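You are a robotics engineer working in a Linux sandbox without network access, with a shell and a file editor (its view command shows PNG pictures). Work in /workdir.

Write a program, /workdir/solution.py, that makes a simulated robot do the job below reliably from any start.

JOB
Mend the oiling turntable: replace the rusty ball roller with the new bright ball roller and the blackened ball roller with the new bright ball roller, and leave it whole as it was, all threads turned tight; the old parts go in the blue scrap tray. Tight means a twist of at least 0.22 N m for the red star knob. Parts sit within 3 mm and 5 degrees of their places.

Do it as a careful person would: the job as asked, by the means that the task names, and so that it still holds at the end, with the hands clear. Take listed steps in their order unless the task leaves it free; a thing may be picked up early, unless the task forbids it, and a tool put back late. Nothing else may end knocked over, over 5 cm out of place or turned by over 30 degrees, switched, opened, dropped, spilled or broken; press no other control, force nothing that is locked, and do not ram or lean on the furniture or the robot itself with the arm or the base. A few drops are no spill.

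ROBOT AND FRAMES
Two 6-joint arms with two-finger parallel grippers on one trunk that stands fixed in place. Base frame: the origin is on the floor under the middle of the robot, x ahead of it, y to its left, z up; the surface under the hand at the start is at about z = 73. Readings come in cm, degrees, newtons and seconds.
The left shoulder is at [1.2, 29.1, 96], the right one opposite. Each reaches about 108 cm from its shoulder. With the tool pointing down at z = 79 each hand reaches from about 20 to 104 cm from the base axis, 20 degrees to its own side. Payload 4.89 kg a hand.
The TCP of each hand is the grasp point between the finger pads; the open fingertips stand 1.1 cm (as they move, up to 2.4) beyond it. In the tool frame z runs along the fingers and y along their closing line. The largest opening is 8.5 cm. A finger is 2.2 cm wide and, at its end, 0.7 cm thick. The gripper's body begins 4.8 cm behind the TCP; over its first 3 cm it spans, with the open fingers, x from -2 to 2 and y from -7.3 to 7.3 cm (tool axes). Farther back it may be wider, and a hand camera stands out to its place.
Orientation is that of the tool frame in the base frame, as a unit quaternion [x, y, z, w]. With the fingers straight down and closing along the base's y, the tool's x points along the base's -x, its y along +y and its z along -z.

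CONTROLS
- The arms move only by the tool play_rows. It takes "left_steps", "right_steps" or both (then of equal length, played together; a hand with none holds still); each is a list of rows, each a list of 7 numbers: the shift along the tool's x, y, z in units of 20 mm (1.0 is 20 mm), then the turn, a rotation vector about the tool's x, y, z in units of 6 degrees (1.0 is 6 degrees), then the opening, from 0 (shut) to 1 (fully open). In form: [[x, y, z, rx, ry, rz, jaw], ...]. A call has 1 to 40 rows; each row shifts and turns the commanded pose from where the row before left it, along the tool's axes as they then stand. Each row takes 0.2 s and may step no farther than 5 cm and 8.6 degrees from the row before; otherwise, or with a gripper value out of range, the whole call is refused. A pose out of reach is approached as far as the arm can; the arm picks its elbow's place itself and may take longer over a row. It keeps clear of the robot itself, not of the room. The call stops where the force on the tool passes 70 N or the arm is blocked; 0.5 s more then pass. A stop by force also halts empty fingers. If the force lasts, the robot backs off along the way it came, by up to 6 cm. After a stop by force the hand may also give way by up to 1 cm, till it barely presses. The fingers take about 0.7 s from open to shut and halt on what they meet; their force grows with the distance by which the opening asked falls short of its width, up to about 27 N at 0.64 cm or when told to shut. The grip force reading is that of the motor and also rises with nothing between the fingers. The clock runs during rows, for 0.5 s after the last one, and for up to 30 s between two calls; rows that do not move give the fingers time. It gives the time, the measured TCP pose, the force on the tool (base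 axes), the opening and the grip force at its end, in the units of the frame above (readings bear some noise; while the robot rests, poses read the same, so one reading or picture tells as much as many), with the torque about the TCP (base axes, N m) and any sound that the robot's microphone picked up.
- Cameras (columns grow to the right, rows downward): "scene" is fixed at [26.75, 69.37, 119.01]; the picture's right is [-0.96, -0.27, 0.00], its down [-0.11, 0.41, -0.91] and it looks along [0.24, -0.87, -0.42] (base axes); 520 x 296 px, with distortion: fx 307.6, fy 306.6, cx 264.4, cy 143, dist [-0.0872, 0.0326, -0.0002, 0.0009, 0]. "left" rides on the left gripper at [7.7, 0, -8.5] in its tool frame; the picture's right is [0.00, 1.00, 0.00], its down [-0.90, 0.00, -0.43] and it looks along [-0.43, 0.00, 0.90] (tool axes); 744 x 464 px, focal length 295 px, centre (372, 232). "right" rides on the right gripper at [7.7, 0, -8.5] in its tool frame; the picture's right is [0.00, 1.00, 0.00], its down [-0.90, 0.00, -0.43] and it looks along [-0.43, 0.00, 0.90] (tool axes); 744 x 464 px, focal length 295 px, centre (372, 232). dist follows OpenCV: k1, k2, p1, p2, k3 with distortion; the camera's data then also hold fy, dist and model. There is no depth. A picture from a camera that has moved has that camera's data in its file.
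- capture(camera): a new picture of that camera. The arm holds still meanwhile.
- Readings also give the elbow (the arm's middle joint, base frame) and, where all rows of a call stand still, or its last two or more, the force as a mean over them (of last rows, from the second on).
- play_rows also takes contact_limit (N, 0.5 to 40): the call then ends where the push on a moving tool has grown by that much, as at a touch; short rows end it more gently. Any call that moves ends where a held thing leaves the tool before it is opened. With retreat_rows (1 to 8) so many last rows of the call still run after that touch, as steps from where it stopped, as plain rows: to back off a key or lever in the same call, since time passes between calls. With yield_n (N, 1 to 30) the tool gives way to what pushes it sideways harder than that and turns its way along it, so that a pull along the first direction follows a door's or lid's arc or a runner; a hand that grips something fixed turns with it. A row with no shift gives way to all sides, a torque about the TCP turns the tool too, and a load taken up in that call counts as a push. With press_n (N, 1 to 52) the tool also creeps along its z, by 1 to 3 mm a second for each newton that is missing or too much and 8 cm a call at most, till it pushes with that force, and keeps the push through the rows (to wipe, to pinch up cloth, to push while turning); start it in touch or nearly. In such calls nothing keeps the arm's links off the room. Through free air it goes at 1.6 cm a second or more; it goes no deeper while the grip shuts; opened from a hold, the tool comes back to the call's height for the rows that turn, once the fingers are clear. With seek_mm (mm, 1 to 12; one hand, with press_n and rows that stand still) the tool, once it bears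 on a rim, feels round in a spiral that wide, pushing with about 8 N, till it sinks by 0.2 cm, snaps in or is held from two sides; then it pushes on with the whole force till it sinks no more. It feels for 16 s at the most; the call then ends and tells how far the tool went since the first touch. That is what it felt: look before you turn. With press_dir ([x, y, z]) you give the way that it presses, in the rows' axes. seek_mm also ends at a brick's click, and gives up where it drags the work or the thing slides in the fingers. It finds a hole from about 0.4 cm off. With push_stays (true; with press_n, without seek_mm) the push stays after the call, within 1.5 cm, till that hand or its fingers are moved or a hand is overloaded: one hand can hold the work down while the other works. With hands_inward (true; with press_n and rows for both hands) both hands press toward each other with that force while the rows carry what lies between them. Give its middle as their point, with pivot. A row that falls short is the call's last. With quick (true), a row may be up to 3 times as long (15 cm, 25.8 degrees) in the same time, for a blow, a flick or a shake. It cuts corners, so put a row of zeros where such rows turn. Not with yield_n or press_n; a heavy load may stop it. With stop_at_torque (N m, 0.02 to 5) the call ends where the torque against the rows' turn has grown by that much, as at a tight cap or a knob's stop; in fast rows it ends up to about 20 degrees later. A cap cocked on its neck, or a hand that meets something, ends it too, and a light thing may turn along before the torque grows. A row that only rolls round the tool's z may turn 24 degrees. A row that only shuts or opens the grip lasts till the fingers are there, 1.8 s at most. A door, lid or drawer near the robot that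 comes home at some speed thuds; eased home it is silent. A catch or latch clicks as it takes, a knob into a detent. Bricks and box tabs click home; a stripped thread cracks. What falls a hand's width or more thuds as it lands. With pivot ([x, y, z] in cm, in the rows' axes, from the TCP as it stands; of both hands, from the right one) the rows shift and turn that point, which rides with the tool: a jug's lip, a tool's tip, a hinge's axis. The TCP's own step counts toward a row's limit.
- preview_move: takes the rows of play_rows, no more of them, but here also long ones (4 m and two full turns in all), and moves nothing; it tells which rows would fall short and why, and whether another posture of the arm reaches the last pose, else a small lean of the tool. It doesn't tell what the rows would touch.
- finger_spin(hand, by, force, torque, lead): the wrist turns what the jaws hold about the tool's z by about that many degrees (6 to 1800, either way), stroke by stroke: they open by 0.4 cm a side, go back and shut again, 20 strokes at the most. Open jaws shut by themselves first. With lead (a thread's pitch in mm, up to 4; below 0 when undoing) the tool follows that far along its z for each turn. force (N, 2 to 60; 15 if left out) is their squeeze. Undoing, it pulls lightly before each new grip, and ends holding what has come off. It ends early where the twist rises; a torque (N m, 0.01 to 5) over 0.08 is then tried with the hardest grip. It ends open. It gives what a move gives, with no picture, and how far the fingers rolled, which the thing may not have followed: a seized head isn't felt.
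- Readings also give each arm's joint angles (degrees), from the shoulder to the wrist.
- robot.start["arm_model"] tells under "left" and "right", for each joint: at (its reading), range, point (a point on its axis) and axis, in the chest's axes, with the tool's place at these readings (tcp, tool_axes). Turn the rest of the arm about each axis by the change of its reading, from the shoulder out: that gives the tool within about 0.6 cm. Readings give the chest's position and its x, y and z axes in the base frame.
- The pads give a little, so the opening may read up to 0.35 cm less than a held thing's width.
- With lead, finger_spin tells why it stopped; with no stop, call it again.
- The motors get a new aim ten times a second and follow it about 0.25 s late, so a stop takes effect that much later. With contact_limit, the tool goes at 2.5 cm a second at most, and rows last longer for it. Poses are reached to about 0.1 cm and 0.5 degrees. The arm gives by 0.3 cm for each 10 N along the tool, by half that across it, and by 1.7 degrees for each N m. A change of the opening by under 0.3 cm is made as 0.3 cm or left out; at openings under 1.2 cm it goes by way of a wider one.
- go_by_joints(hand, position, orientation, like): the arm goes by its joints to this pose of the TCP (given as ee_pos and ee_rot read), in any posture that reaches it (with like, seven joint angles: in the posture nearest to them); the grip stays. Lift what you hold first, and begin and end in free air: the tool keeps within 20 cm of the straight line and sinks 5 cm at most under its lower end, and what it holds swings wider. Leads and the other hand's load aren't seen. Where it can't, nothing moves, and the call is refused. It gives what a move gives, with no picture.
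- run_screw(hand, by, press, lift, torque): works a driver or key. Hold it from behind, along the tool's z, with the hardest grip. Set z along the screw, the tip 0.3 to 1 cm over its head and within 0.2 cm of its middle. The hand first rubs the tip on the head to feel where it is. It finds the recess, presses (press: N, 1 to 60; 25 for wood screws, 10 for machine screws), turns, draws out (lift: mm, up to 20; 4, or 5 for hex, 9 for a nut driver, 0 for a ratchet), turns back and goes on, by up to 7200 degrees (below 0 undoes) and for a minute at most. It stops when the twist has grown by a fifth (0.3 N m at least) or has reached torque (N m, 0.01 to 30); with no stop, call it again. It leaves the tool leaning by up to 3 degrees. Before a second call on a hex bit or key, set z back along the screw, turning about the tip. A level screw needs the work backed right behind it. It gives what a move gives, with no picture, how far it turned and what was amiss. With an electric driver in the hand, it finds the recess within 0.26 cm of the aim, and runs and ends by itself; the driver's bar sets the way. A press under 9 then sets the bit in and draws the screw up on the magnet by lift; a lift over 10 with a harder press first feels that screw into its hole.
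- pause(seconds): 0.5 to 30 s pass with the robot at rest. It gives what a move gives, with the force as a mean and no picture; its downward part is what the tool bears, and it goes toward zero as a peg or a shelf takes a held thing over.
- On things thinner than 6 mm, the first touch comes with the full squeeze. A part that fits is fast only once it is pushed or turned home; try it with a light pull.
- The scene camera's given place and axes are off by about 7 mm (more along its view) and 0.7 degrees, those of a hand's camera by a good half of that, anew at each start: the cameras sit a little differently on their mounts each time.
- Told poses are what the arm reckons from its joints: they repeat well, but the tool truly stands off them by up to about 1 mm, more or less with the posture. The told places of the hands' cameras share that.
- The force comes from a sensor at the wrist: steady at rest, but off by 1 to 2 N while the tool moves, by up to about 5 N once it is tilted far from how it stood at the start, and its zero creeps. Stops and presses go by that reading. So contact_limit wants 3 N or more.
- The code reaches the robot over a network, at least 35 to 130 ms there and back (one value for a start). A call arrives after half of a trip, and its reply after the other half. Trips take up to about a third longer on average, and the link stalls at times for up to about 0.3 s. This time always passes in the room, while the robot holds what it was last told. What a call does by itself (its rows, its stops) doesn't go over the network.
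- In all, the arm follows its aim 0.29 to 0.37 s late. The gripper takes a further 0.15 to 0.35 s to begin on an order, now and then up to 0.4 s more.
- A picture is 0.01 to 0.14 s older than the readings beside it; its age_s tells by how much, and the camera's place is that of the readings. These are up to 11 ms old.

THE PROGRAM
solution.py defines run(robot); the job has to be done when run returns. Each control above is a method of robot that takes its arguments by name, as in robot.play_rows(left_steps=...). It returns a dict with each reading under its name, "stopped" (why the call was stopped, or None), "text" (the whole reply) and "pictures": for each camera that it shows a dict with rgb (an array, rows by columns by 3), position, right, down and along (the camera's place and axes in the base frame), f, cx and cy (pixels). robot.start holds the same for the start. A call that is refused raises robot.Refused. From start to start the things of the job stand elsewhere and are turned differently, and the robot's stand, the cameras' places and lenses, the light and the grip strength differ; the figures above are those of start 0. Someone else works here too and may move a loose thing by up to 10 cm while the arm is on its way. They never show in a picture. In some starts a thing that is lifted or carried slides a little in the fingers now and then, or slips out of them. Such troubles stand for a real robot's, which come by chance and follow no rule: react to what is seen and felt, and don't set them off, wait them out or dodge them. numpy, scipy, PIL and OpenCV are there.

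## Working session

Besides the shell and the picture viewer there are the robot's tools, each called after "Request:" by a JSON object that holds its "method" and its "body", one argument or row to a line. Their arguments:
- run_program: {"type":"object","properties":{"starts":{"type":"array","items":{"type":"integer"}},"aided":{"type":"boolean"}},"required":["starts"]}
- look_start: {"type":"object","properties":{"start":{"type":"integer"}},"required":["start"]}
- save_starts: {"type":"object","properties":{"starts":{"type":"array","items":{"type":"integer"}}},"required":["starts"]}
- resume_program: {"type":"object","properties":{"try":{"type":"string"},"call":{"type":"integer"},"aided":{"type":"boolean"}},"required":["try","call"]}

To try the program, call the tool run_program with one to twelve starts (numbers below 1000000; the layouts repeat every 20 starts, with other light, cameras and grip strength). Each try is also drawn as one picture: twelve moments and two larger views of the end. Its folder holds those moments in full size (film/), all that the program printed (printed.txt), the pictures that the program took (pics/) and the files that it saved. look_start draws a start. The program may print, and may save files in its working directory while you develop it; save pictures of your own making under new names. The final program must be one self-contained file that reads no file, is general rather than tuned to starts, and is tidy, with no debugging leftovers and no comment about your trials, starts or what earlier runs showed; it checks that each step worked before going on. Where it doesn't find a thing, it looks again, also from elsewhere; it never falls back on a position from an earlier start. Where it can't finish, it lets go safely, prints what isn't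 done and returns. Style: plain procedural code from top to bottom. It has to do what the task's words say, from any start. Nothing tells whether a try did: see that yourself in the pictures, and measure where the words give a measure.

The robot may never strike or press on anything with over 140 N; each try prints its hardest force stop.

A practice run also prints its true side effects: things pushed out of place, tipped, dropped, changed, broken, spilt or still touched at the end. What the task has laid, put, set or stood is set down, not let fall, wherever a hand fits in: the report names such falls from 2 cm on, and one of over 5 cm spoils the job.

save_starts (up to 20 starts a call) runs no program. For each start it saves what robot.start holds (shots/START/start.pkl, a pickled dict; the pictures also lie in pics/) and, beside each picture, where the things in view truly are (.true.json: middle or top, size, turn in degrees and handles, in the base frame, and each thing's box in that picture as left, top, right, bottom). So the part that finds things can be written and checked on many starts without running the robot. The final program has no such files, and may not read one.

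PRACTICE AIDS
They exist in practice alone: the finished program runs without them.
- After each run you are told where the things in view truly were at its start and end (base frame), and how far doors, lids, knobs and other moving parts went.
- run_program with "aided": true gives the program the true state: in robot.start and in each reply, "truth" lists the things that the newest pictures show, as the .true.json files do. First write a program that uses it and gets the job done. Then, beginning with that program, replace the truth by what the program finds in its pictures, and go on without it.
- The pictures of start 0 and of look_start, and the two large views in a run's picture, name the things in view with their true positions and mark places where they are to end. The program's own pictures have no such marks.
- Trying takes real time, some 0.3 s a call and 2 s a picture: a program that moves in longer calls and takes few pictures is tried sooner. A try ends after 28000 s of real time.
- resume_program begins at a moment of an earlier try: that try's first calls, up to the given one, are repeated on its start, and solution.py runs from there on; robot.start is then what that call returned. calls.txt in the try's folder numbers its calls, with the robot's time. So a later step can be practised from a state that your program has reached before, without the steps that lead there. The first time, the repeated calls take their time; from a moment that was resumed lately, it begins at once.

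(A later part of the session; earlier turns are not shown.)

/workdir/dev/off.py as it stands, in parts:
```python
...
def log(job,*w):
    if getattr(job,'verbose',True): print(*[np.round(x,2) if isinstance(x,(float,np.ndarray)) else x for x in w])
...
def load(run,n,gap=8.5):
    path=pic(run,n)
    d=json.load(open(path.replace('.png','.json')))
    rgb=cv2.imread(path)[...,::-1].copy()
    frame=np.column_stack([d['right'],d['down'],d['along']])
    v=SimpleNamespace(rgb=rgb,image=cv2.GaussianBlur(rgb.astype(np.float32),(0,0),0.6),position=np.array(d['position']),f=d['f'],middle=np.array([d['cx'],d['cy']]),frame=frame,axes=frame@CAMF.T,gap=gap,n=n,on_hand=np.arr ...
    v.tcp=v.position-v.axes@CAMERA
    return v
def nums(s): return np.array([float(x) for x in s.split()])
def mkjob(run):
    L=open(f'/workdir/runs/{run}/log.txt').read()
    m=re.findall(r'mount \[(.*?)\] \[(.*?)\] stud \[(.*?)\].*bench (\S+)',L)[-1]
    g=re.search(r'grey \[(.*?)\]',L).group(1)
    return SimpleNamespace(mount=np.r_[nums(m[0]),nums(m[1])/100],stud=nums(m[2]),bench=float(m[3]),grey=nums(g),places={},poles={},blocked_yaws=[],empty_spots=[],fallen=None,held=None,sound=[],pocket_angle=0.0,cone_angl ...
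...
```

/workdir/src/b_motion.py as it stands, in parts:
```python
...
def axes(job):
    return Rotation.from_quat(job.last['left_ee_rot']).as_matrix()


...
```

```bash
cd /workdir; cat > /tmp/v.py <<'EOF'
exec(open('/workdir/dev/off.py').read())
for run in ['031_start69','032_start75','032_start82','023_start53','023_start56','022_start206','023_start51']:
    L=open(f'/workdir/runs/{run}/log.txt').read()
    job=mkjob(run); A=[]
    for m in re.finditer(r'#(\d+) closed \D* p \[(.*?)\]',L):
        try: v=load(run,int(m.group(1))+1,4.35)
        except Exception: continue
        p=nums(m.group(2))+[0,0,job.bench]; A.append(v.axes.T@(v.position-p))
    print(run,np.median(A,0).round(2),job.mount[:3])
EOF
python3 /tmp/v.py; for s in 032_start75 032_start82; do sed -n '/put back the washer/,/screw the knob/p' runs/$s/log.txt | grep -v "   spot" | cut -c1-200; done
```

```text
031_start69 [ 7.8  -0.02 -8.42] [ 0.14  0.61 -0.29]
032_start75 [ 7.71 -0.02 -8.44] [-0.1   0.11  0.17]
032_start82 [ 7.71 -0.02 -8.42] [-0.18  0.54 -0.64]
023_start53 [ 7.69  0.01 -8.45] [-0.18  0.1  -0.22]
023_start56 [ 7.7   0.04 -8.43] [ 0.26  0.38 -0.13]
022_start206 [ 7.66  0.03 -8.46] [0.1  0.15 0.1 ]
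023_start51 [ 7.72  0.03 -8.45] [0.01 0.18 0.32]
 586.7 #435 ===== put back the washer real 924
 590.4 #439 FOUND washer [ 50.68 -25.27  -0.  ]  T [50.7, -25.2, 73.2] y-72.0 t0
 590.4 #440 attitude washer [ 50.68 -25.27   2.2 ] 0.0 0.0 room 2.0
 596.5 #443    measure (1.68, 0.4) [ 50.67 -25.23  -0.  ] moved [-0.01  0.03 -0.  ] score 0.98 share 1.0
 604.2 #447 closed washer p [ 50.64 -25.28   2.41] F [0.1, -1.2, 2.3] Tz 0.0 gap 3.25 gf 32.0 J7 46.8 
 604.2 #448 HOLD washer score 0.89 fixed [-0.11 -0.05 -0.  ] 0.69 loose [-0.1   0.01  0.14] -2.78 0.8 offset [-0.14  0.    2.46] T [-0.08  0.03  2.37] t0 
 609.8 #450 carried washer p [51.89 -7.64 14.83] F [-0.1, -1.2, -0.3] Tz 0.0 gap 3.25 gf 31.7 J7 36.2 
 609.8 #451 attitude washer [51.92 -7.62  7.9 ] 0.0 0.0 room 1.89
 611.9 #454 HOLD washer score 0.75 fixed [-0.02 -0.    0.  ] 0.62 loose [-0.24  0.01  0.31] -3.32 0.56 offset [-0.16  0.    2.46] T [-0.19  0.02  2.34] t0 
 611.9 #454    measure (1.3, 5.2) [51.88 -7.7   2.7 ] moved [-0.04 -0.08 -0.  ] score 0.71 share 0.6
 617.3 #457 fit washer nudge [0. 0. 0.] high 1.22 p [51.67 -7.73 11.59] F [-0.7, -0.3, 1.1] Tz 0.01 gap 3.25 gf 31.4 J7 35.7 stopped in row 6 (left hand): the force on the tool changed by as much
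 620.8 #460 fit washer nudge [-0.12  0.    0.  ] high 1.22 p [51.62 -7.68 11.59] F [0.1, -0.5, 1.0] Tz 0.0 gap 3.25 gf 31.9 J7 35.9 stopped in row 5 (left hand): the force on the tool changed by as mu
 624.5 #463 fit washer nudge [-0.06 -0.1   0.  ] high 1.22 p [51.66 -7.81 11.59] F [-0.2, -0.5, 1.2] Tz 0.0 gap 3.25 gf 31.8 J7 35.8 stopped in row 7 (left hand): the force on the tool changed by as m
 628.0 #466 fit washer nudge [ 0.06 -0.1   0.  ] high 1.22 p [51.77 -7.8  11.59] F [-0.1, 0.0, 1.3] Tz 0.0 gap 3.25 gf 31.3 J7 35.9 stopped in row 6 (left hand): the force on the tool changed by as mu
 631.5 #469 fit washer nudge [ 0.12 -0.    0.  ] high 1.22 p [51.86 -7.73 11.59] F [-0.8, -0.6, 1.0] Tz 0.0 gap 3.25 gf 31.9 J7 36.1 stopped in row 6 (left hand): the force on the tool changed by as m
 635.3 #472 fit washer nudge [0.06 0.1  0.  ] high 1.12 p [51.81 -7.61 11.49] F [0.3, 0.2, -0.4] Tz 0.0 gap 3.25 gf 32.1 J7 35.5 stopped in row 7 (left hand): the force on the tool changed by as much
 639.0 #475 fit washer nudge [-0.06  0.1   0.  ] high 1.22 p [51.67 -7.62 11.59] F [0.2, -1.0, 0.9] Tz -0.01 gap 3.25 gf 32.2 J7 36.1 stopped in row 6 (left hand): the force on the tool changed by as 
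 645.3 #481 fit washer nudge [-0.24  0.    0.  ] high 1.23 p [51.55 -7.7  11.6 ] F [0.7, 0.1, 1.4] Tz 0.0 gap 3.25 gf 32.3 J7 36.0 stopped in row 6 (left hand): the force on the tool changed by as muc
 650.4 #484 fit washer nudge [0.19 0.14 0.  ] high 0.0 p [51.91 -7.63 10.37] F [0.0, -0.1, 1.1] Tz 0.0 gap 3.25 gf 31.8 J7 35.7 stopped in row 13 (left hand): the force on the tool changed by as muc
 651.7 #485 let go washer [52.07 -7.62  7.9 ] p [51.92 -7.63 10.37] F [0.1, -0.2, 0.9] Tz 0.0 gap 4.76 gf 0.1 J7 35.7 
 655.9 #490 FOUND washer [51.96 -7.64  7.9 ]  T [52.0, -7.6, 81.1] y-72.0 t0
 655.9 #490 ===== screw the knob tight real 1038
 595.3 #446 ===== put back the washer real 908
 598.6 #450 FOUND washer [57.68  3.84 -0.12]  T [57.7, 3.9, 73.2] y-77.0 t0
 598.6 #451 attitude washer [57.68  3.84  2.08] 30.0 0.0 room 2.0
 605.9 #455    measure (1.68, 0.4) [57.67  3.87 -0.12] moved [-0.01  0.03  0.  ] score 0.9 share 0.92
 613.7 #459 closed washer p [57.6   3.87  2.35] F [0.2, -0.5, -0.5] Tz -0.01 gap 3.23 gf 28.1 J7 54.2 
 613.7 #460 HOLD washer score 0.85 fixed [-0.08  0.03 -0.  ] 0.61 loose [-0.08  0.01  0.15] -3.53 0.69 offset [-0.16 -0.    2.4 ] T [-0.06  0.03  2.31] t0 
 619.5 #462 carried washer p [ 52.26 -13.9   14.69] F [0.2, 0.1, -0.6] Tz -0.01 gap 3.23 gf 27.3 J7 69.6 
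 619.5 #463 attitude washer [ 52.25 -13.86   7.9 ] 10.0 0.0 room 1.92
 622.0 #466 HOLD washer score 0.79 fixed [-0.03  0.03  0.  ] 0.71 loose [-0.07 -0.    0.1 ] -0.22 0.71 offset [-0.18  0.02  2.4 ] T [-0.05  0.01  2.35] t1 
 622.0 #466    measure (1.3, 5.2) [ 52.23 -13.82   2.7 ] moved [-0.02  0.04 -0.  ] score 0.7 share 0.61
 626.4 #468 fit washer nudge [0. 0. 0.] high 1.2 p [ 52.01 -13.88  11.5 ] F [0.5, -0.3, 0.7] Tz -0.01 gap 3.23 gf 28.1 J7 49.8 stopped in row 6 (left hand): the force on the tool changed by as much
 630.8 #472 fit washer nudge [-0.12  0.    0.  ] high 1.22 p [ 51.92 -13.88  11.52] F [0.1, -0.2, 0.5] Tz 0.01 gap 3.23 gf 28.0 J7 49.6 stopped in row 6 (left hand): the force on the tool changed by a
 634.4 #475 fit washer nudge [-0.06 -0.1   0.  ] high 1.21 p [ 51.99 -13.94  11.51] F [0.0, -0.2, 1.4] Tz 0.02 gap 3.23 gf 27.9 J7 49.8 stopped in row 6 (left hand): the force on the tool changed by a
 637.9 #478 fit washer nudge [ 0.06 -0.1   0.  ] high 1.19 p [ 52.06 -14.    11.49] F [-0.2, -0.5, 0.3] Tz 0.0 gap 3.23 gf 27.4 J7 49.8 stopped in row 6 (left hand): the force on the tool changed by a
 643.3 #481 fit washer nudge [ 0.12 -0.    0.  ] high -0.02 p [ 52.22 -13.9   10.28] F [0.1, -0.4, 0.5] Tz -0.01 gap 3.23 gf 28.2 J7 49.4 stopped in row 14 (left hand): the force on the tool changed b
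 644.6 #482 let go washer [ 52.38 -13.85   7.88] p [ 52.21 -13.9   10.28] F [0.1, -0.4, 0.1] Tz 0.0 gap 4.76 gf 0.1 J7 49.4 
 648.7 #487 FOUND washer [ 52.3  -13.87   7.97]  T [52.3, -13.9, 81.1] y-98.0 t0
 648.7 #487 ===== screw the knob tight real 990
```

```bash
cd /workdir; python3 - <<'EOF'
import glob,re,numpy as np
nums=lambda s:np.array([float(x) for x in s.split()])
R={}
for d in sorted(glob.glob('runs/0[23]*')):
    try: L=open(d+'/log.txt').read().split('\n')
    except: continue
    if '216' in d: continue
    for k,l in enumerate(L):
        m=re.search(r'HOLD (.*?) score \S+ fixed \[(.*?)\].*loose \[(.*?)\].*offset \[(.*?)\]',l)
        if m and 'closed' in L[k-1]:
            p=nums(re.search(r' p \[(.*?)\]',L[k-1]).group(1))
            name=m.group(1).split()[-1]+(' up' if p[2]>7 else '')
            R.setdefault(name,[]).append(np.r_[nums(m.group(2))[:2],nums(m.group(3)),nums(m.group(4)),p[2]])
for k,v in R.items(): print(k,len(v),np.median(v,0).round(2),np.std(v,0).round(2))
# where the washer really was, as told by the seat
A=[]
for d in sorted(glob.glob('runs/0[23]*')):
    try: T=open(d+'/log.txt').read()
    except: continue
    T=T.split('put back the washer')[-1] if 'put back the washer' in T else ''
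    f=re.findall(r'fit washer nudge \[(.*?)\] high (\S+)',T)
    o=re.findall(r'HOLD washer.*offset \[(.*?)\]',T)
    if f and '216' not in d: A.append((len(f),nums(f[-1][0])[:2].tolist(),float(f[-1][1]),nums(o[-1]).tolist()))
for a in sorted(A,key=lambda a:a[3][0]): print(a)
EOF
```

```text
washer up 71 [-6.000e-02  1.000e-02 -8.000e-02  0.000e+00  1.100e-01 -5.000e-02
  2.000e-02  2.200e+00  1.011e+01] [0.11 0.04 0.08 0.01 0.13 0.12 0.02 0.05 0.33]
disc up 64 [ 0.   -0.01 -0.01  0.01 -0.06 -0.    0.    3.51  7.78] [0.05 0.04 0.01 0.02 0.02 0.07 0.02 0.03 0.03]
roller 241 [-0.03  0.01 -0.11  0.    0.08 -0.03  0.    3.76  4.33] [0.05 0.04 0.07 0.   0.06 0.06 0.01 0.04 0.68]
disc 47 [ 0.02 -0.01 -0.01  0.01 -0.09  0.01  0.    3.51  3.43] [0.05 0.06 0.01 0.03 0.02 0.06 0.06 0.07 0.21]
washer 50 [ 0.    0.   -0.08  0.    0.11 -0.    0.    2.44  2.41] [0.05 0.04 0.06 0.01 0.07 0.07 0.01 0.02 0.02]
knob 50 [-0.04 -0.01  0.29  0.   -0.3  -0.02  0.    2.66  2.63] [0.05 0.04 0.17 0.01 0.23 0.06 0.02 0.04 0.06]
(5, [0.12, -0.0], -0.02, [-0.18, 0.02, 2.4])
(1, [0.0, 0.0], 0.52, [-0.16, -0.02, 2.45])
(1, [0.0, 0.0], 0.04, [-0.16, -0.0, 2.43])
(9, [0.19, 0.14], 0.0, [-0.16, 0.0, 2.46])
(1, [0.0, 0.0], 0.01, [-0.13, -0.03, 2.44])
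(1, [0.0, 0.0], 0.02, [-0.11, -0.02, 2.42])
(1, [0.0, 0.0], -0.01, [-0.09, -0.01, 2.42])
(1, [0.0, 0.0], -0.01, [-0.09, -0.01, 2.47])
(1, [0.0, 0.0], 0.03, [-0.07, -0.01, 2.45])
(2, [-0.12, 0.0], 0.04, [-0.07, -0.03, 2.4])
(1, [0.0, 0.0], 0.03, [-0.07, -0.01, 2.42])
(1, [0.0, 0.0], 0.01, [-0.06, 0.03, 2.44])
(2, [-0.12, 0.0], 0.04, [-0.06, -0.02, 2.44])
(1, [0.0, 0.0], 0.06, [-0.06, -0.02, 2.44])
(1, [0.0, 0.0], 0.03, [-0.06, -0.0, 2.46])
(1, [0.0, 0.0], 0.01, [-0.05, -0.03, 2.42])
(1, [0.0, 0.0], 0.03, [-0.05, -0.02, 2.4])
(1, [0.0, 0.0], 0.02, [-0.04, -0.01, 2.44])
(1, [0.0, 0.0], 0.03, [-0.04, -0.02, 2.44])
(1, [0.0, 0.0], 0.03, [-0.02, -0.0, 2.4])
(3, [-0.06, -0.1], 0.59, [-0.01, -0.02, 2.45])
(2, [-0.12, 0.0], 0.01, [-0.01, -0.0, 2.45])
(1, [0.0, 0.0], 0.02, [-0.01, -0.04, 2.43])
(1, [0.0, 0.0], 0.05, [-0.0, -0.03, 2.42])
(2, [-0.12, 0.0], 0.03, [0.01, -0.02, 2.44])
(1, [0.0, 0.0], 0.04, [0.01, -0.03, 2.44])
(1, [0.0, 0.0], 0.01, [0.01, -0.03, 2.43])
(2, [-0.12, 0.0], 0.07, [0.02, -0.0, 2.45])
(1, [0.0, 0.0], 0.02, [0.02, -0.04, 2.44])
(1, [0.0, 0.0], 0.03, [0.03, -0.02, 2.48])
(4, [0.06, -0.1], 0.03, [0.04, -0.01, 2.45])
(1, [0.0, 0.0], 0.04, [0.04, -0.04, 2.42])
(1, [0.0, 0.0], 0.03, [0.04, -0.03, 2.43])
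(1, [0.0, 0.0], 0.01, [0.04, -0.01, 2.44])
(1, [0.0, 0.0], 0.09, [0.05, -0.03, 2.37])
(1, [0.0, 0.0], 0.0, [0.05, -0.01, 2.43])
(2, [-0.12, 0.0], 0.67, [0.07, 0.0, 2.44])
(2, [-0.12, 0.0], 0.08, [0.08, -0.01, 2.4])
(1, [0.0, 0.0], 0.03, [0.1, 0.03, 2.42])
(1, [0.0, 0.0], 0.03, [0.11, -0.02, 2.43])
(1, [0.0, 0.0], 0.06, [0.11, -0.02, 2.4])
(1, [0.0, 0.0], 0.05, [0.13, -0.01, 2.45])
(1, [0.0, 0.0], 0.04, [0.16, -0.03, 2.42])
```

Request:
{"method": "run_program", "body": {
  "starts": [216,116,156,220,221,222,223,224,225,226,227,228]
}}

```text
start 216: the program ran to its end; ended at 716 s after 454 calls; force stops 0; side effects: none; picture: runs/034_start216/film.png
truly, at the start (base frame, cm): turntable base middle [50.1, -17.2, 77.6], turned -91.0 degrees; bright ball roller middle [27.2, -20.1, 74.4], turned 32.0 degrees; bright ball roller middle [26.6, -28.2, 74.4], turned 116.0 degrees; turntable disc middle [50.1, -17.2, 80.8], turned -91.0 degrees; brass bush middle [50.1, -17.2, 78.3], turned -91.0 degrees; wide washer middle [50.1, -17.2, 81.1], turned -91.0 degrees; red star knob middle [50.1, -17.2, 82.4], turned -91.0 degrees; turn scrap top [39.7, 7.4, 73.4], turned 1.0 degrees; turntable leaflet middle [75.7, -4.5, 86.3], turned -94.0 degrees; wax brush middle [33.5, -39.5, 78.3], turned -90.0 degrees; red stain bottle middle [33.5, -46.7, 77.0], turned -90.0 degrees; yellow duster middle [52.0, -46.4, 75.8], its own corners [[49.4, -43.5, 73.9], [52.6, -54.3, 73.7], [51.2, -43.4, 78.1], [53.3, -37.4, 76.5]], 18% lying open; blue scrap tray middle [39.7, 7.4, 74.5], turned 1.0 degrees; cork block middle [33.5, -53.9, 76.5], turned -90.0 degrees; black stain bottle middle [26.0, -43.1, 77.0], turned -90.0 degrees; brown wax stick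 middle [26.0, -50.3, 76.8], turned -90.0 degrees
truly, at the end (base frame, cm): turntable base middle [50.2, -17.1, 77.6], turned -91.0 degrees; turntable disc middle [50.1, -17.0, 80.8], turned -91.0 degrees; wide washer middle [50.2, -17.1, 81.1], turned -111.0 degrees; red star knob middle [50.2, -17.1, 82.4], turned 28.0 degrees; rusty ball roller middle [37.4, 7.5, 74.8], turned -91.0 degrees; blackened ball roller middle [41.8, 7.5, 74.8], turned -91.0 degrees; turn scrap top [39.7, 7.4, 73.4], turned 1.0 degrees; turntable leaflet middle [75.7, -4.5, 86.3], turned -94.0 degrees; pale drawer middle [28.5, -5.0, 77.4], turned -83.0 degrees; blue scrap tray middle [39.7, 7.4, 74.5], turned 1.0 degrees; spare roller holder middle [34.1, -28.9, 73.9], turned -95.0 degrees; wax brush middle [33.5, -39.5, 78.3], turned -90.0 degrees; yellow duster middle [52.0, -46.4, 75.8], its own corners [[49.4, -43.5, 73.9], [52.6, -54.3, 73.7], [51.2, -43.4, 78.1], [53.3, -37.4, 76.5]], 18% lying open
The turntable is mended; the knob took a twist of at least 0.30 N m.

start 116: the program ran to its end; ended at 696 s after 447 calls; force stops 0; side effects: none; picture: runs/034_start116/film.png
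truly, at the start (base frame, cm): turntable base middle [50.1, -17.2, 77.6], turned -91.0 degrees; bright ball roller middle [27.2, -20.1, 74.4], turned 32.0 degrees; bright ball roller middle [26.6, -28.2, 74.4], turned 116.0 degrees; turntable disc middle [50.1, -17.2, 80.8], turned -91.0 degrees; brass bush middle [50.1, -17.2, 78.3], turned -91.0 degrees; wide washer middle [50.1, -17.2, 81.1], turned -91.0 degrees; red star knob middle [50.1, -17.2, 82.4], turned -91.0 degrees; turn scrap top [39.7, 7.4, 73.4], turned 1.0 degrees; finishing box leaflet middle [74.4, -54.5, 86.3], turned -90.0 degrees; turntable leaflet middle [75.7, -4.5, 86.3], turned -94.0 degrees; blue scrap tray middle [39.7, 7.4, 74.5], turned 1.0 degrees; yellow duster middle [52.0, -46.4, 75.8], its own corners [[49.4, -43.5, 73.9], [52.6, -54.3, 73.7], [51.2, -43.4, 78.1], [53.3, -37.4, 76.5]], 18% lying open; finishing box middle [51.0, -55.5, 75.0], turned -90.0 degrees; pale drawer middle [28.5, -5.0, 77.4], turned -83.0 degrees; cork block middle [33.5, -53.9, 76.5], turned -90.0 degrees; red stain bottle middle [33.5, -46.7, 77.0], turned -90.0 degrees
truly, at the end (base frame, cm): turntable base middle [50.1, -17.2, 77.6], turned -91.0 degrees; turntable disc middle [50.2, -17.2, 80.8], turned -91.0 degrees; wide washer middle [50.1, -17.1, 81.1], turned -92.0 degrees; red star knob middle [50.1, -17.2, 82.4], turned 34.0 degrees; rusty ball roller middle [41.9, 7.5, 74.8], turned -91.0 degrees; blackened ball roller middle [37.5, 7.4, 74.8], turned -91.0 degrees; turn scrap top [39.7, 7.4, 73.4], turned 1.0 degrees; turntable leaflet middle [75.7, -4.5, 86.3], turned -94.0 degrees; pale drawer middle [28.5, -5.0, 77.4], turned -83.0 degrees; blue scrap tray middle [39.7, 7.4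, 74.5], turned 1.0 degrees; spare roller holder middle [34.1, -28.9, 73.9], turned -95.0 degrees; wax brush middle [33.5, -39.5, 78.3], turned -90.0 degrees; yellow duster middle [52.0, -46.4, 75.8], its own corners [[49.4, -43.5, 73.9], [52.6, -54.3, 73.7], [51.2, -43.4, 78.1], [53.3, -37.4, 76.5]], 18% lying open
The turntable is mended; the knob took a twist of at least 0.30 N m.

start 156: the program ran to its end; ended at 691 s after 453 calls; force stops 0; side effects: none; picture: runs/034_start156/film.png
truly, at the start (base frame, cm): turntable base middle [50.1, -17.2, 77.6], turned -91.0 degrees; bright ball roller middle [27.2, -20.1, 74.4], turned 32.0 degrees; bright ball roller middle [26.6, -28.2, 74.4], turned 116.0 degrees; turntable disc middle [50.1, -17.2, 80.8], turned -91.0 degrees; brass bush middle [50.1, -17.2, 78.3], turned -91.0 degrees; wide washer middle [50.1, -17.2, 81.1], turned -91.0 degrees; red star knob middle [50.1, -17.2, 82.4], turned -91.0 degrees; turn scrap top [39.7, 7.4, 73.4], turned 1.0 degrees; yellow duster middle [52.0, -46.4, 75.8], its own corners [[49.4, -43.5, 73.9], [52.6, -54.3, 73.7], [51.2, -43.4, 78.1], [53.3, -37.4, 76.5]], 18% lying open; turntable leaflet middle [75.7, -4.5, 86.3], turned -94.0 degrees; finishing box leaflet middle [74.4, -54.5, 86.3], turned -90.0 degrees; finishing box middle [51.0, -55.5, 75.0], turned -90.0 degrees; blue scrap tray middle [39.7, 7.4, 74.5], turned 1.0 degrees; cork block middle [33.5, -53.9, 76.5], turned -90.0 degrees; red stain bottle middle [33.5, -46.7, 77.0], turned -90.0 degrees; wax brush middle [33.5, -39.5, 78.3], turned -90.0 degrees
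truly, at the end (base frame, cm): turntable base middle [50.1, -17.1, 77.6], turned -91.0 degrees; turntable disc middle [50.0, -17.1, 80.8], turned -92.0 degrees; wide washer middle [50.0, -17.1, 81.1], turned -81.0 degrees; red star knob middle [50.1, -17.1, 82.4], turned 32.0 degrees; rusty ball roller middle [41.9, 7.5, 74.8], turned -81.0 degrees; blackened ball roller middle [37.4, 7.4, 74.8], turned -91.0 degrees; turn scrap top [39.7, 7.4, 73.4], turned 1.0 degrees; turntable leaflet middle [75.7, -4.5, 86.3], turned -94.0 degrees; pale drawer middle [28.5, -5.0, 77.4], turned -83.0 degrees; blue scrap tray middle [39.7, 7.4, 74.5], turned 1.0 degrees; spare roller holder middle [34.1, -28.9, 73.9], turned -95.0 degrees; wax brush middle [33.5, -39.5, 78.3], turned -90.0 degrees; yellow duster middle [52.0, -46.4, 75.8], its own corners [[49.4, -43.5, 73.9], [52.6, -54.3, 73.7], [51.2, -43.4, 78.1], [53.3, -37.4, 76.5]], 18% lying open
The turntable is mended; the knob took a twist of at least 0.30 N m.

start 220: the program ran to its end; ended at 677 s after 448 calls; force stops 0; side effects: none; picture: runs/034_start220/film.png
truly, at the start (base frame, cm): turntable base middle [53.8, -9.4, 77.6], turned -92.0 degrees; bright ball roller middle [35.0, -33.1, 74.4], turned -126.0 degrees; bright ball roller middle [41.5, -23.1, 74.4], turned 75.0 degrees; bright ball roller middle [52.0, -2.8, 75.9], turned -92.0 degrees; turntable disc middle [53.8, -9.4, 80.8], turned -92.0 degrees; brass bush middle [53.8, -9.4, 78.3], turned -92.0 degrees; wide washer middle [53.8, -9.4, 81.1], turned -92.0 degrees; red star knob middle [53.8, -9.4, 82.4], turned -92.0 degrees; turn scrap top [38.9, 15.9, 73.4], turned -61.0 degrees; yellow duster middle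 [57.0, -46.4, 75.8], its own corners [[54.4, -43.5, 73.9], [57.6, -54.3, 73.7], [56.2, -43.4, 78.1], [58.3, -37.4, 76.5]], 18% lying open; wax brush middle [38.5, -39.5, 78.3], turned -90.0 degrees; folded green t-shirt middle [71.8, 48.6, 75.9], turned -89.0 degrees; red stain bottle middle [38.5, -46.7, 77.0], turned -90.0 degrees; folded green t-shirt middle [73.5, 49.1, 73.9], turned -91.0 degrees; finishing box leaflet middle [79.4, -54.5, 86.3], turned -90.0 degrees; turntable leaflet middle [80.6, -9.2, 86.3], turned -94.0 degrees
truly, at the end (base frame, cm): turntable base middle [53.9, -9.4, 77.6], turned -92.0 degrees; bright ball roller middle [52.1, -2.8, 75.9], turned -92.0 degrees; turntable disc middle [54.0, -9.3, 80.8], turned -93.0 degrees; wide washer middle [53.9, -9.4, 81.1], turned -104.0 degrees; red star knob middle [53.9, -9.4, 82.4], turned 35.0 degrees; rusty ball roller middle [37.8, 17.8, 74.8], turned -162.0 degrees; blackened ball roller middle [40.0, 14.0, 74.8], turned -152.0 degrees; turn scrap top [38.9, 15.9, 73.4], turned -61.0 degrees; turntable leaflet middle [80.6, -9.2, 86.3], turned -94.0 degrees; pale drawer middle [33.5, -5.0, 77.4], turned -83.0 degrees; blue scrap tray middle [38.9, 15.9, 74.5], turned -61.0 degrees; spare roller holder middle [34.9, -21.0, 73.9], turned -93.0 degrees; wax brush middle [38.5, -39.5, 78.3], turned -90.0 degrees
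The turntable is mended; the knob took a twist of at least 0.30 N m.

start 221: the program ran to its end; ended at 714 s after 464 calls; force stops 0; side effects: none; picture: runs/034_start221/film.png
truly, at the start (base frame, cm): turntable base middle [49.1, -18.5, 77.6], turned -80.0 degrees; bright ball roller middle [28.0, -27.6, 75.0], turned -87.0 degrees; bright ball roller middle [48.2, -25.2, 75.9], turned -80.0 degrees; bright ball roller middle [34.4, -38.7, 74.4], turned -47.0 degrees; turntable disc middle [49.1, -18.5, 80.8], turned -80.0 degrees; brass bush middle [49.1, -18.5, 78.3], turned -80.0 degrees; wide washer middle [49.1, -18.5, 81.1], turned -80.0 degrees; red star knob middle [49.1, -18.5, 82.4], turned -80.0 degrees; rusty ball roller middle [42.4, -19.7, 75.9], turned -80.0 degrees; turntable leaflet middle [72.7, -11.4, 86.3], turned -90.0 degrees; finishing box leaflet middle [74.4, -59.5, 86.3], turned -90.0 degrees; yellow duster middle [52.0, -51.4, 75.8], its own corners [[49.4, -48.5, 73.9], [52.6, -59.3, 73.7], [51.2, -48.4, 78.1], [53.3, -42.4, 76.5]], 18% lying open; finishing box middle [51.0, -60.5, 75.0], turned -90.0 degrees; wax brush middle [33.5, -44.5, 78.3], turned -90.0 degrees; blue scrap tray middle [32.0, 12.2, 74.5], turned -66.0 degrees; folded green t-shirt middle [66.8, 43.6, 75.9], turned -89.0 degrees
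truly, at the end (base frame, cm): turntable base middle [49.1, -18.5, 77.6], turned -80.0 degrees; bright ball roller middle [42.5, -19.6, 75.9], turned -127.0 degrees; bright ball roller middle [48.1, -25.2, 75.9], turned -80.0 degrees; turntable disc middle [49.2, -18.4, 80.8], turned -81.0 degrees; brass bush middle [49.2, -18.4, 78.3], turned -81.0 degrees; wide washer middle [49.2, -18.4, 81.1], turned -92.0 degrees; red star knob middle [49.1, -18.5, 82.4], turned 44.0 degrees; rusty ball roller middle [31.1, 14.2, 74.8], turned -120.0 degrees; blackened ball roller middle [32.9, 10.2, 74.8], turned -150.0 degrees; turn scrap top [32.0, 12.2, 73.4], turned -66.0 degrees; turntable leaflet middle [72.7, -11.4, 86.3], turned -90.0 degrees; pale drawer middle [28.5, -10.0, 77.4], turned -83.0 degrees; spare roller holder middle [28.1, -30.4, 73.9], turned -87.0 degrees; blue scrap tray middle [32.0, 12.2, 74.5], turned -66.0 degrees; wax brush middle [33.5, -44.5, 78.3], turned -90.0 degrees; yellow duster middle [52.0, -51.4, 75.8], its own corners [[49.4, -48.5, 73.9], [52.6, -59.3, 73.7], [51.2, -48.4, 78.1], [53.3, -42.4, 76.5]], 18% lying open
The turntable is mended; the knob took a twist of at least 0.30 N m.

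start 222: the program ran to its end; ended at 739 s after 456 calls; force stops 0; side effects: none; picture: runs/034_start222/film.png
truly, at the start (base frame, cm): turntable base middle [52.3, -13.8, 77.6], turned -82.0 degrees; bright ball roller middle [32.5, -18.2, 75.0], turned -98.0 degrees; bright ball roller middle [51.2, -20.5, 75.9], turned -82.0 degrees; bright ball roller middle [31.7, -23.7, 75.0], turned -98.0 degrees; turntable disc middle [52.3, -13.8, 80.8], turned -82.0 degrees; brass bush middle [52.3, -13.8, 78.3], turned -82.0 degrees; wide washer middle [52.3, -13.8, 81.1], turned -82.0 degrees; red star knob middle [52.3, -13.8, 82.4], turned -82.0 degrees; turn scrap top [41.4, 16.0, 73.4], turned -73.0 degrees; yellow duster middle [57.0, -41.4, 75.8], its own corners [[54.4, -38.5, 73.9], [57.6, -49.3, 73.7], [56.2, -38.5, 78.1], [58.3, -32.4, 76.5]], 18% lying open; turntable leaflet middle [76.7, -0.1, 86.3], turned -92.0 degrees; wax brush middle [38.5, -34.5, 78.3], turned -90.0 degrees; red stain bottle middle [38.5, -41.7, 77.0], turned -90.0 degrees; blue scrap tray middle [41.4, 16.0, 74.5], turned -73.0 degrees; cork block middle [38.5, -48.9, 76.5], turned -90.0 degrees; finishing box leaflet middle [79.4, -49.5, 86.3], turned -90.0 degrees
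truly, at the end (base frame, cm): turntable base middle [52.3, -13.9, 77.6], turned -82.0 degrees; bright ball roller middle [51.1, -20.6, 75.9], turned -82.0 degrees; turntable disc middle [52.3, -14.0, 80.8], turned -79.0 degrees; wide washer middle [52.3, -13.9, 81.1], turned -82.0 degrees; red star knob middle [52.3, -13.9, 82.4], turned 41.0 degrees; rusty ball roller middle [40.7, 18.1, 74.8], turned -132.0 degrees; blackened ball roller middle [42.0, 14.0, 74.8], turned -152.0 degrees; turn scrap top [41.4, 16.0, 73.4], turned -73.0 degrees; turntable leaflet middle [76.7, -0.1, 86.3], turned -92.0 degrees; pale drawer middle [33.5, 0.0, 77.4], turned -83.0 degrees; spare roller holder middle [32.1, -21.0, 73.9], turned -98.0 degrees; blue scrap tray middle [41.4, 16.0, 74.5], turned -73.0 degrees; wax brush middle [38.5, -34.5, 78.3], turned -90.0 degrees; yellow duster middle [57.0, -41.4, 75.8], its own corners [[54.4, -38.5, 73.9], [57.6, -49.3, 73.7], [56.2, -38.5, 78.1], [58.3, -32.4, 76.5]], 18% lying open; red stain bottle middle [38.5, -41.7, 77.0], turned -90.0 degrees; black stain bottle middle [31.0, -38.1, 77.0], turned -90.0 degrees
The turntable is mended; the knob took a twist of at least 0.30 N m.

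start 223: the program ran to its end; ended at 681 s after 449 calls; force stops 0; side effects: none; picture: runs/034_start223/film.png
truly, at the start (base frame, cm): turntable base middle [55.7, -9.1, 77.6], turned -85.0 degrees; bright ball roller middle [32.0, -35.9, 74.4], turned 171.0 degrees; bright ball roller middle [38.9, -32.2, 75.0], turned -82.0 degrees; turntable disc middle [55.7, -9.1, 80.8], turned -85.0 degrees; brass bush middle [55.7, -9.1, 78.3], turned -85.0 degrees; wide washer middle [55.7, -9.1, 81.1], turned -85.0 degrees; red star knob middle [55.7, -9.1, 82.4], turned -85.0 degrees; turn scrap top [34.6, 7.4, 73.4], turned -71.0 degrees; yellow duster middle [57.0, -51.4, 75.8], its own corners [[54.4, -48.5, 73.9], [57.6, -59.3, 73.7], [56.2, -48.4, 78.1], [58.3, -42.4, 76.5]], 18% lying open; finishing box leaflet middle [79.4, -59.5, 86.3], turned -90.0 degrees; wax brush middle [38.5, -44.5, 78.3], turned -90.0 degrees; turntable leaflet middle [78.7, -13.0, 86.3], turned -93.0 degrees; red stain bottle middle [38.5, -51.7, 77.0], turned -90.0 degrees; finishing box middle [56.0, -60.5, 75.0], turned -90.0 degrees; blue scrap tray middle [34.6, 7.4, 74.5], turned -71.0 degrees; spare roller holder middle [38.5, -29.4, 73.9], turned -82.0 degrees
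truly, at the end (base frame, cm): turntable base middle [55.8, -9.1, 77.6], turned -85.0 degrees; turntable disc middle [55.7, -9.1, 80.8], turned -85.0 degrees; wide washer middle [55.8, -9.0, 81.1], turned -82.0 degrees; red star knob middle [55.8, -9.1, 82.4], turned 36.0 degrees; rusty ball roller middle [34.0, 9.5, 74.8], turned -155.0 degrees; blackened ball roller middle [35.4, 5.4, 74.8], turned -165.0 degrees; turn scrap top [34.7, 7.4, 73.4], turned -71.0 degrees; turntable leaflet middle [78.7, -13.0, 86.3], turned -93.0 degrees; pale drawer middle [33.5, -10.0, 77.4], turned -83.0 degrees; blue scrap tray middle [34.7, 7.4, 74.5], turned -71.0 degrees; spare roller holder middle [38.5, -29.4, 73.9], turned -82.0 degrees
The turntable is mended; the knob took a twist of at least 0.30 N m.

start 224: the program ran to its end; ended at 732 s after 467 calls; force stops 0; side effects: none; picture: runs/034_start224/film.png
truly, at the start (base frame, cm): turntable base middle [54.6, -24.4, 77.6], turned -82.0 degrees; bright ball roller middle [36.2, -36.7, 74.4], turned -95.0 degrees; bright ball roller middle [35.6, -27.9, 75.0], turned -80.0 degrees; turntable disc middle [54.6, -24.4, 80.8], turned -82.0 degrees; brass bush middle [54.6, -24.4, 78.3], turned -82.0 degrees; wide washer middle [54.6, -24.4, 81.1], turned -82.0 degrees; red star knob middle [54.6, -24.4, 82.4], turned -82.0 degrees; turn scrap top [44.6, 3.3, 73.4], turned -146.0 degrees; yellow duster middle [57.0, -51.4, 75.8], its own corners [[54.4, -48.5, 73.9], [57.6, -59.3, 73.7], [56.2, -48.4, 78.1], [58.3, -42.4, 76.5]], 18% lying open; blue scrap tray middle [44.6, 3.3, 74.5], turned -146.0 degrees; cork block middle [38.5, -58.9, 76.5], turned -90.0 degrees; yellow oil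 bottle middle [38.5, -66.1, 77.8], turned -90.0 degrees; red stain bottle middle [38.5, -51.7, 77.0], turned -90.0 degrees; finishing box middle [56.0, -60.5, 75.0], turned -90.0 degrees; wax brush middle [38.5, -44.5, 78.3], turned -90.0 degrees; turntable leaflet middle [78.6, -10.1, 86.3], turned -94.0 degrees
truly, at the end (base frame, cm): turntable base middle [54.6, -24.5, 77.6], turned -82.0 degrees; turntable disc middle [54.5, -24.5, 80.8], turned -82.0 degrees; wide washer middle [54.5, -24.5, 81.1], turned -130.0 degrees; red star knob middle [54.6, -24.5, 82.4], turned 33.0 degrees; rusty ball roller middle [46.3, 4.5, 74.8], turned -52.0 degrees; blackened ball roller middle [42.7, 2.0, 74.8], turned -52.0 degrees; turn scrap top [44.7, 3.3, 73.4], turned -146.0 degrees; turntable leaflet middle [78.6, -10.1, 86.3], turned -94.0 degrees; pale drawer middle [33.5, -10.0, 77.4], turned -83.0 degrees; spare roller holder middle [35.1, -25.1, 73.9], turned -81.0 degrees; blue scrap tray middle [44.7, 3.3, 74.5], turned -146.0 degrees; wax brush middle [38.5, -44.5, 78.3], turned -90.0 degrees; yellow duster middle [57.0, -51.4, 75.8], its own corners [[54.4, -48.5, 73.9], [57.6, -59.3, 73.7], [56.2, -48.4, 78.1], [58.3, -42.4, 76.5]], 18% lying open; red stain bottle middle [38.5, -51.7, 77.0], turned -90.0 degrees; black stain bottle middle [31.0, -48.1, 77.0], turned -90.0 degrees
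The turntable is mended; the knob took a twist of at least 0.30 N m.

start 225: the program ran to its end; ended at 737 s after 498 calls; force stops 0; side effects: none; picture: runs/034_start225/film.png
truly, at the start (base frame, cm): turntable base middle [50.8, -12.0, 77.6], turned -86.0 degrees; bright ball roller middle [34.4, -19.0, 74.4], turned -9.0 degrees; bright ball roller middle [34.8, -11.0, 74.4], turned -142.0 degrees; turntable disc middle [50.8, -12.0, 80.8], turned -86.0 degrees; brass bush middle [50.8, -12.0, 78.3], turned -86.0 degrees; wide washer middle [50.8, -12.0, 81.1], turned -86.0 degrees; red star knob middle [50.8, -12.0, 82.4], turned -86.0 degrees; turn scrap top [34.8, 26.9, 73.4], turned -65.0 degrees; turntable leaflet middle [74.2, 2.3, 86.3], turned -93.0 degrees; finishing box leaflet middle [74.4, -44.5, 86.3], turned -90.0 degrees; yellow duster middle [52.0, -36.4, 75.8], its own corners [[49.4, -33.5, 73.9], [52.6, -44.3, 73.7], [51.2, -33.5, 78.1], [53.3, -27.4, 76.5]], 18% lying open; finishing box middle [51.0, -45.5, 75.0], turned -90.0 degrees; blue scrap tray middle [34.8, 26.9, 74.5], turned -65.0 degrees; wax brush middle [33.5, -29.5, 78.3], turned -90.0 degrees
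truly, at the end (base frame, cm): turntable base middle [50.8, -12.0, 77.6], turned -86.0 degrees; turntable disc middle [50.7, -12.1, 80.8], turned -86.0 degrees; wide washer middle [50.8, -12.0, 81.1], turned -53.0 degrees; red star knob middle [50.8, -12.0, 82.4], turned 36.0 degrees; rusty ball roller middle [33.8, 29.0, 74.8], turned -146.0 degrees; blackened ball roller middle [35.6, 25.0, 74.8], turned -158.0 degrees; turn scrap top [34.8, 26.9, 73.4], turned -65.0 degrees; turntable leaflet middle [74.2, 2.3, 86.3], turned -93.0 degrees; pale drawer middle [28.5, 5.0, 77.4], turned -83.0 degrees; wax brush middle [33.5, -29.5, 78.3], turned -90.0 degrees; spare roller holder middle [27.9, -19.2, 73.9], turned -84.0 degrees; yellow duster middle [52.0, -36.4, 75.8], its own corners [[49.4, -33.5, 73.9], [52.6, -44.3, 73.7], [51.2, -33.5, 78.1], [53.3, -27.4, 76.5]], 18% lying open; red stain bottle middle [33.5, -36.7, 77.0], turned -90.0 degrees; black stain bottle middle [26.0, -33.1, 77.0], turned -90.0 degrees; blue scrap tray middle [34.8, 26.9, 74.5], turned -65.0 degrees
Trying again: the washer left the fingers.
Trying again: a part is not where it was last seen.
The turntable is mended; the knob took a twist of at least 0.30 N m.

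start 226: the program ran to its end; ended at 702 s after 452 calls; force stops 0; side effects: none; picture: runs/034_start226/film.png
truly, at the start (base frame, cm): turntable base middle [46.8, -24.3, 77.6], turned -96.0 degrees; bright ball roller middle [30.6, -26.1, 75.0], turned -98.0 degrees; bright ball roller middle [29.9, -31.6, 75.0], turned -98.0 degrees; turntable disc middle [46.8, -24.3, 80.8], turned -96.0 degrees; wide washer middle [46.8, -24.3, 81.1], turned -96.0 degrees; red star knob middle [46.8, -24.3, 82.4], turned -96.0 degrees; turn scrap top [33.0, 11.0, 73.4], turned -76.0 degrees; yellow duster middle [52.0, -51.4, 75.8], its own corners [[49.4, -48.5, 73.9], [52.6, -59.3, 73.7], [51.2, -48.4, 78.1], [53.3, -42.4, 76.5]], 18% lying open; wax brush middle [33.5, -44.5, 78.3], turned -90.0 degrees; red stain bottle middle [33.5, -51.7, 77.0], turned -90.0 degrees; cork block middle [33.5, -58.9, 76.5], turned -90.0 degrees; finishing box middle [51.0, -60.5, 75.0], turned -90.0 degrees; finishing box leaflet middle [74.4, -59.5, 86.3], turned -90.0 degrees; pale drawer middle [28.5, -10.0, 77.4], turned -83.0 degrees; yellow oil bottle middle [33.5, -66.1, 77.8], turned -90.0 degrees; blue scrap tray middle [33.0, 11.0, 74.5], turned -76.0 degrees
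truly, at the end (base frame, cm): turntable base middle [46.8, -24.4, 77.6], turned -96.0 degrees; turntable disc middle [46.8, -24.3, 80.8], turned -96.0 degrees; wide washer middle [46.8, -24.3, 81.1], turned -107.0 degrees; red star knob middle [46.8, -24.4, 82.4], turned 29.0 degrees; rusty ball roller middle [32.5, 13.2, 74.8], turned -176.0 degrees; blackened ball roller middle [33.5, 9.0, 74.8], turned 4.0 degrees; turn scrap top [33.0, 11.0, 73.4], turned -76.0 degrees; turntable leaflet middle [74.2, -13.5, 86.3], turned -95.0 degrees; pale drawer middle [28.5, -10.0, 77.4], turned -83.0 degrees; spare roller holder middle [30.3, -28.8, 73.9], turned -98.0 degrees; wax brush middle [33.5, -44.5, 78.3], turned -90.0 degrees; yellow duster middle [52.0, -51.4, 75.8], its own corners [[49.4, -48.5, 73.9], [52.6, -59.3, 73.7], [51.2, -48.4, 78.1], [53.3, -42.4, 76.5]], 18% lying open; blue scrap tray middle [33.0, 11.0, 74.5], turned -76.0 degrees; red stain bottle middle [33.5, -51.7, 77.0], turned -90.0 degrees; black stain bottle middle [26.0, -48.1, 77.0], turned -90.0 degrees
The turntable is mended; the knob took a twist of at least 0.30 N m.

start 227: the program ran to its end; ended at 900 s after 578 calls; force stops 0; side effects: none; picture: runs/034_start227/film.png
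truly, at the start (base frame, cm): turntable base middle [49.2, -10.7, 77.6], turned -77.0 degrees; bright ball roller middle [29.6, -15.1, 75.0], turned -83.0 degrees; bright ball roller middle [27.5, -25.2, 74.4], turned -88.0 degrees; turntable disc middle [49.2, -10.7, 80.8], turned -77.0 degrees; brass bush middle [49.2, -10.7, 78.3], turned -77.0 degrees; wide washer middle [49.2, -10.7, 81.1], turned -77.0 degrees; red star knob middle [49.2, -10.7, 82.4], turned -77.0 degrees; turn scrap top [29.1, 18.6, 73.4], turned -115.0 degrees; finishing box leaflet middle [74.4, -49.5, 86.3], turned -90.0 degrees; yellow duster middle [52.0, -41.4, 75.8], its own corners [[49.4, -38.5, 73.9], [52.6, -49.3, 73.7], [51.2, -38.5, 78.1], [53.3, -32.4, 76.5]], 18% lying open; finishing box middle [51.0, -50.5, 75.0], turned -90.0 degrees; wax brush middle [33.5, -34.5, 78.3], turned -90.0 degrees; red stain bottle middle [33.5, -41.7, 77.0], turned -90.0 degrees; cork block middle [33.5, -48.9, 76.5], turned -90.0 degrees; turntable leaflet middle [72.5, -4.5, 86.3], turned -90.0 degrees; yellow oil bottle middle [33.5, -56.1, 77.8], turned -90.0 degrees
truly, at the end (base frame, cm): turntable base middle [49.1, -10.7, 77.6], turned -77.0 degrees; turntable disc middle [49.1, -10.8, 80.8], turned -77.0 degrees; wide washer middle [49.2, -10.8, 81.1], turned -134.0 degrees; red star knob middle [49.1, -10.7, 82.4], turned 45.0 degrees; rusty ball roller middle [30.0, 20.6, 74.8], turned 35.0 degrees; blackened ball roller middle [28.1, 16.6, 74.8], turned -18.0 degrees; turn scrap top [29.1, 18.6, 73.4], turned -115.0 degrees; turntable leaflet middle [72.5, -4.5, 86.3], turned -90.0 degrees; pale drawer middle [28.5, 0.0, 77.4], turned -83.0 degrees; spare roller holder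 middle [30.0, -17.9, 73.9], turned -83.0 degrees; wax brush middle [33.5, -34.5, 78.3], turned -90.0 degrees; blue scrap tray middle [29.1, 18.6, 74.5], turned -115.0 degrees; yellow duster middle [52.0, -41.4, 75.8], its own corners [[49.4, -38.5, 73.9], [52.6, -49.3, 73.7], [51.2, -38.5, 78.1], [53.3, -32.4, 76.5]], 18% lying open
Trying again: the washer left the fingers.
Trying again: the washer left the fingers.
Trying again: the rusty roller left the fingers.
Trying again: the second new roller left the fingers.
The turntable is mended; the knob took a twist of at least 0.30 N m.

start 228: the program ran to its end; ended at 674 s after 458 calls; force stops 0; side effects: none; picture: runs/034_start228/film.png
truly, at the start (base frame, cm): turntable base middle [48.9, 1.3, 77.6], turned -102.0 degrees; bright ball roller middle [31.5, -13.8, 75.0], turned -86.0 degrees; bright ball roller middle [45.6, -4.6, 75.9], turned -102.0 degrees; bright ball roller middle [31.9, -19.4, 75.0], turned -86.0 degrees; turntable disc middle [48.9, 1.3, 80.8], turned -102.0 degrees; brass bush middle [48.9, 1.3, 78.3], turned -102.0 degrees; wide washer middle [48.9, 1.3, 81.1], turned -102.0 degrees; red star knob middle [48.9, 1.3, 82.4], turned -102.0 degrees; turn scrap top [37.1, 22.9, 73.4], turned -114.0 degrees; yellow duster middle [52.0, -36.4, 75.8], its own corners [[49.4, -33.5, 73.9], [52.6, -44.3, 73.7], [51.2, -33.5, 78.1], [53.3, -27.4, 76.5]], 18% lying open; wax brush middle [33.5, -29.5, 78.3], turned -90.0 degrees; turntable leaflet middle [74.5, 5.6, 86.3], turned -86.0 degrees; folded green t-shirt middle [66.9, 58.6, 75.9], turned -89.0 degrees; spare roller holder middle [31.7, -16.6, 73.9], turned -86.0 degrees; red stain bottle middle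 [33.5, -36.7, 77.0], turned -90.0 degrees; folded green t-shirt middle [68.6, 59.1, 73.9], turned -91.0 degrees
truly, at the end (base frame, cm): turntable base middle [49.0, 1.3, 77.6], turned -102.0 degrees; bright ball roller middle [45.6, -4.6, 75.9], turned -102.0 degrees; turntable disc middle [49.0, 1.3, 80.8], turned -102.0 degrees; brass bush middle [49.0, 1.3, 78.3], turned -102.0 degrees; wide washer middle [49.0, 1.3, 81.1], turned -144.0 degrees; red star knob middle [49.0, 1.3, 82.4], turned 19.0 degrees; rusty ball roller middle [38.0, 25.0, 74.8], turned -31.0 degrees; blackened ball roller middle [36.2, 20.9, 74.8], turned -32.0 degrees; turn scrap top [37.1, 22.9, 73.4], turned -114.0 degrees; turntable leaflet middle [74.5, 5.6, 86.3], turned -86.0 degrees; pale drawer middle [28.5, 5.0, 77.4], turned -83.0 degrees; blue scrap tray middle [37.1, 22.9, 74.5], turned -114.0 degrees; spare roller holder middle [31.7, -16.6, 73.9], turned -86.0 degrees; wax brush middle [33.5, -29.5, 78.3], turned -90.0 degrees
The turntable is mended; the knob took a twist of at least 0.30 N m.
```

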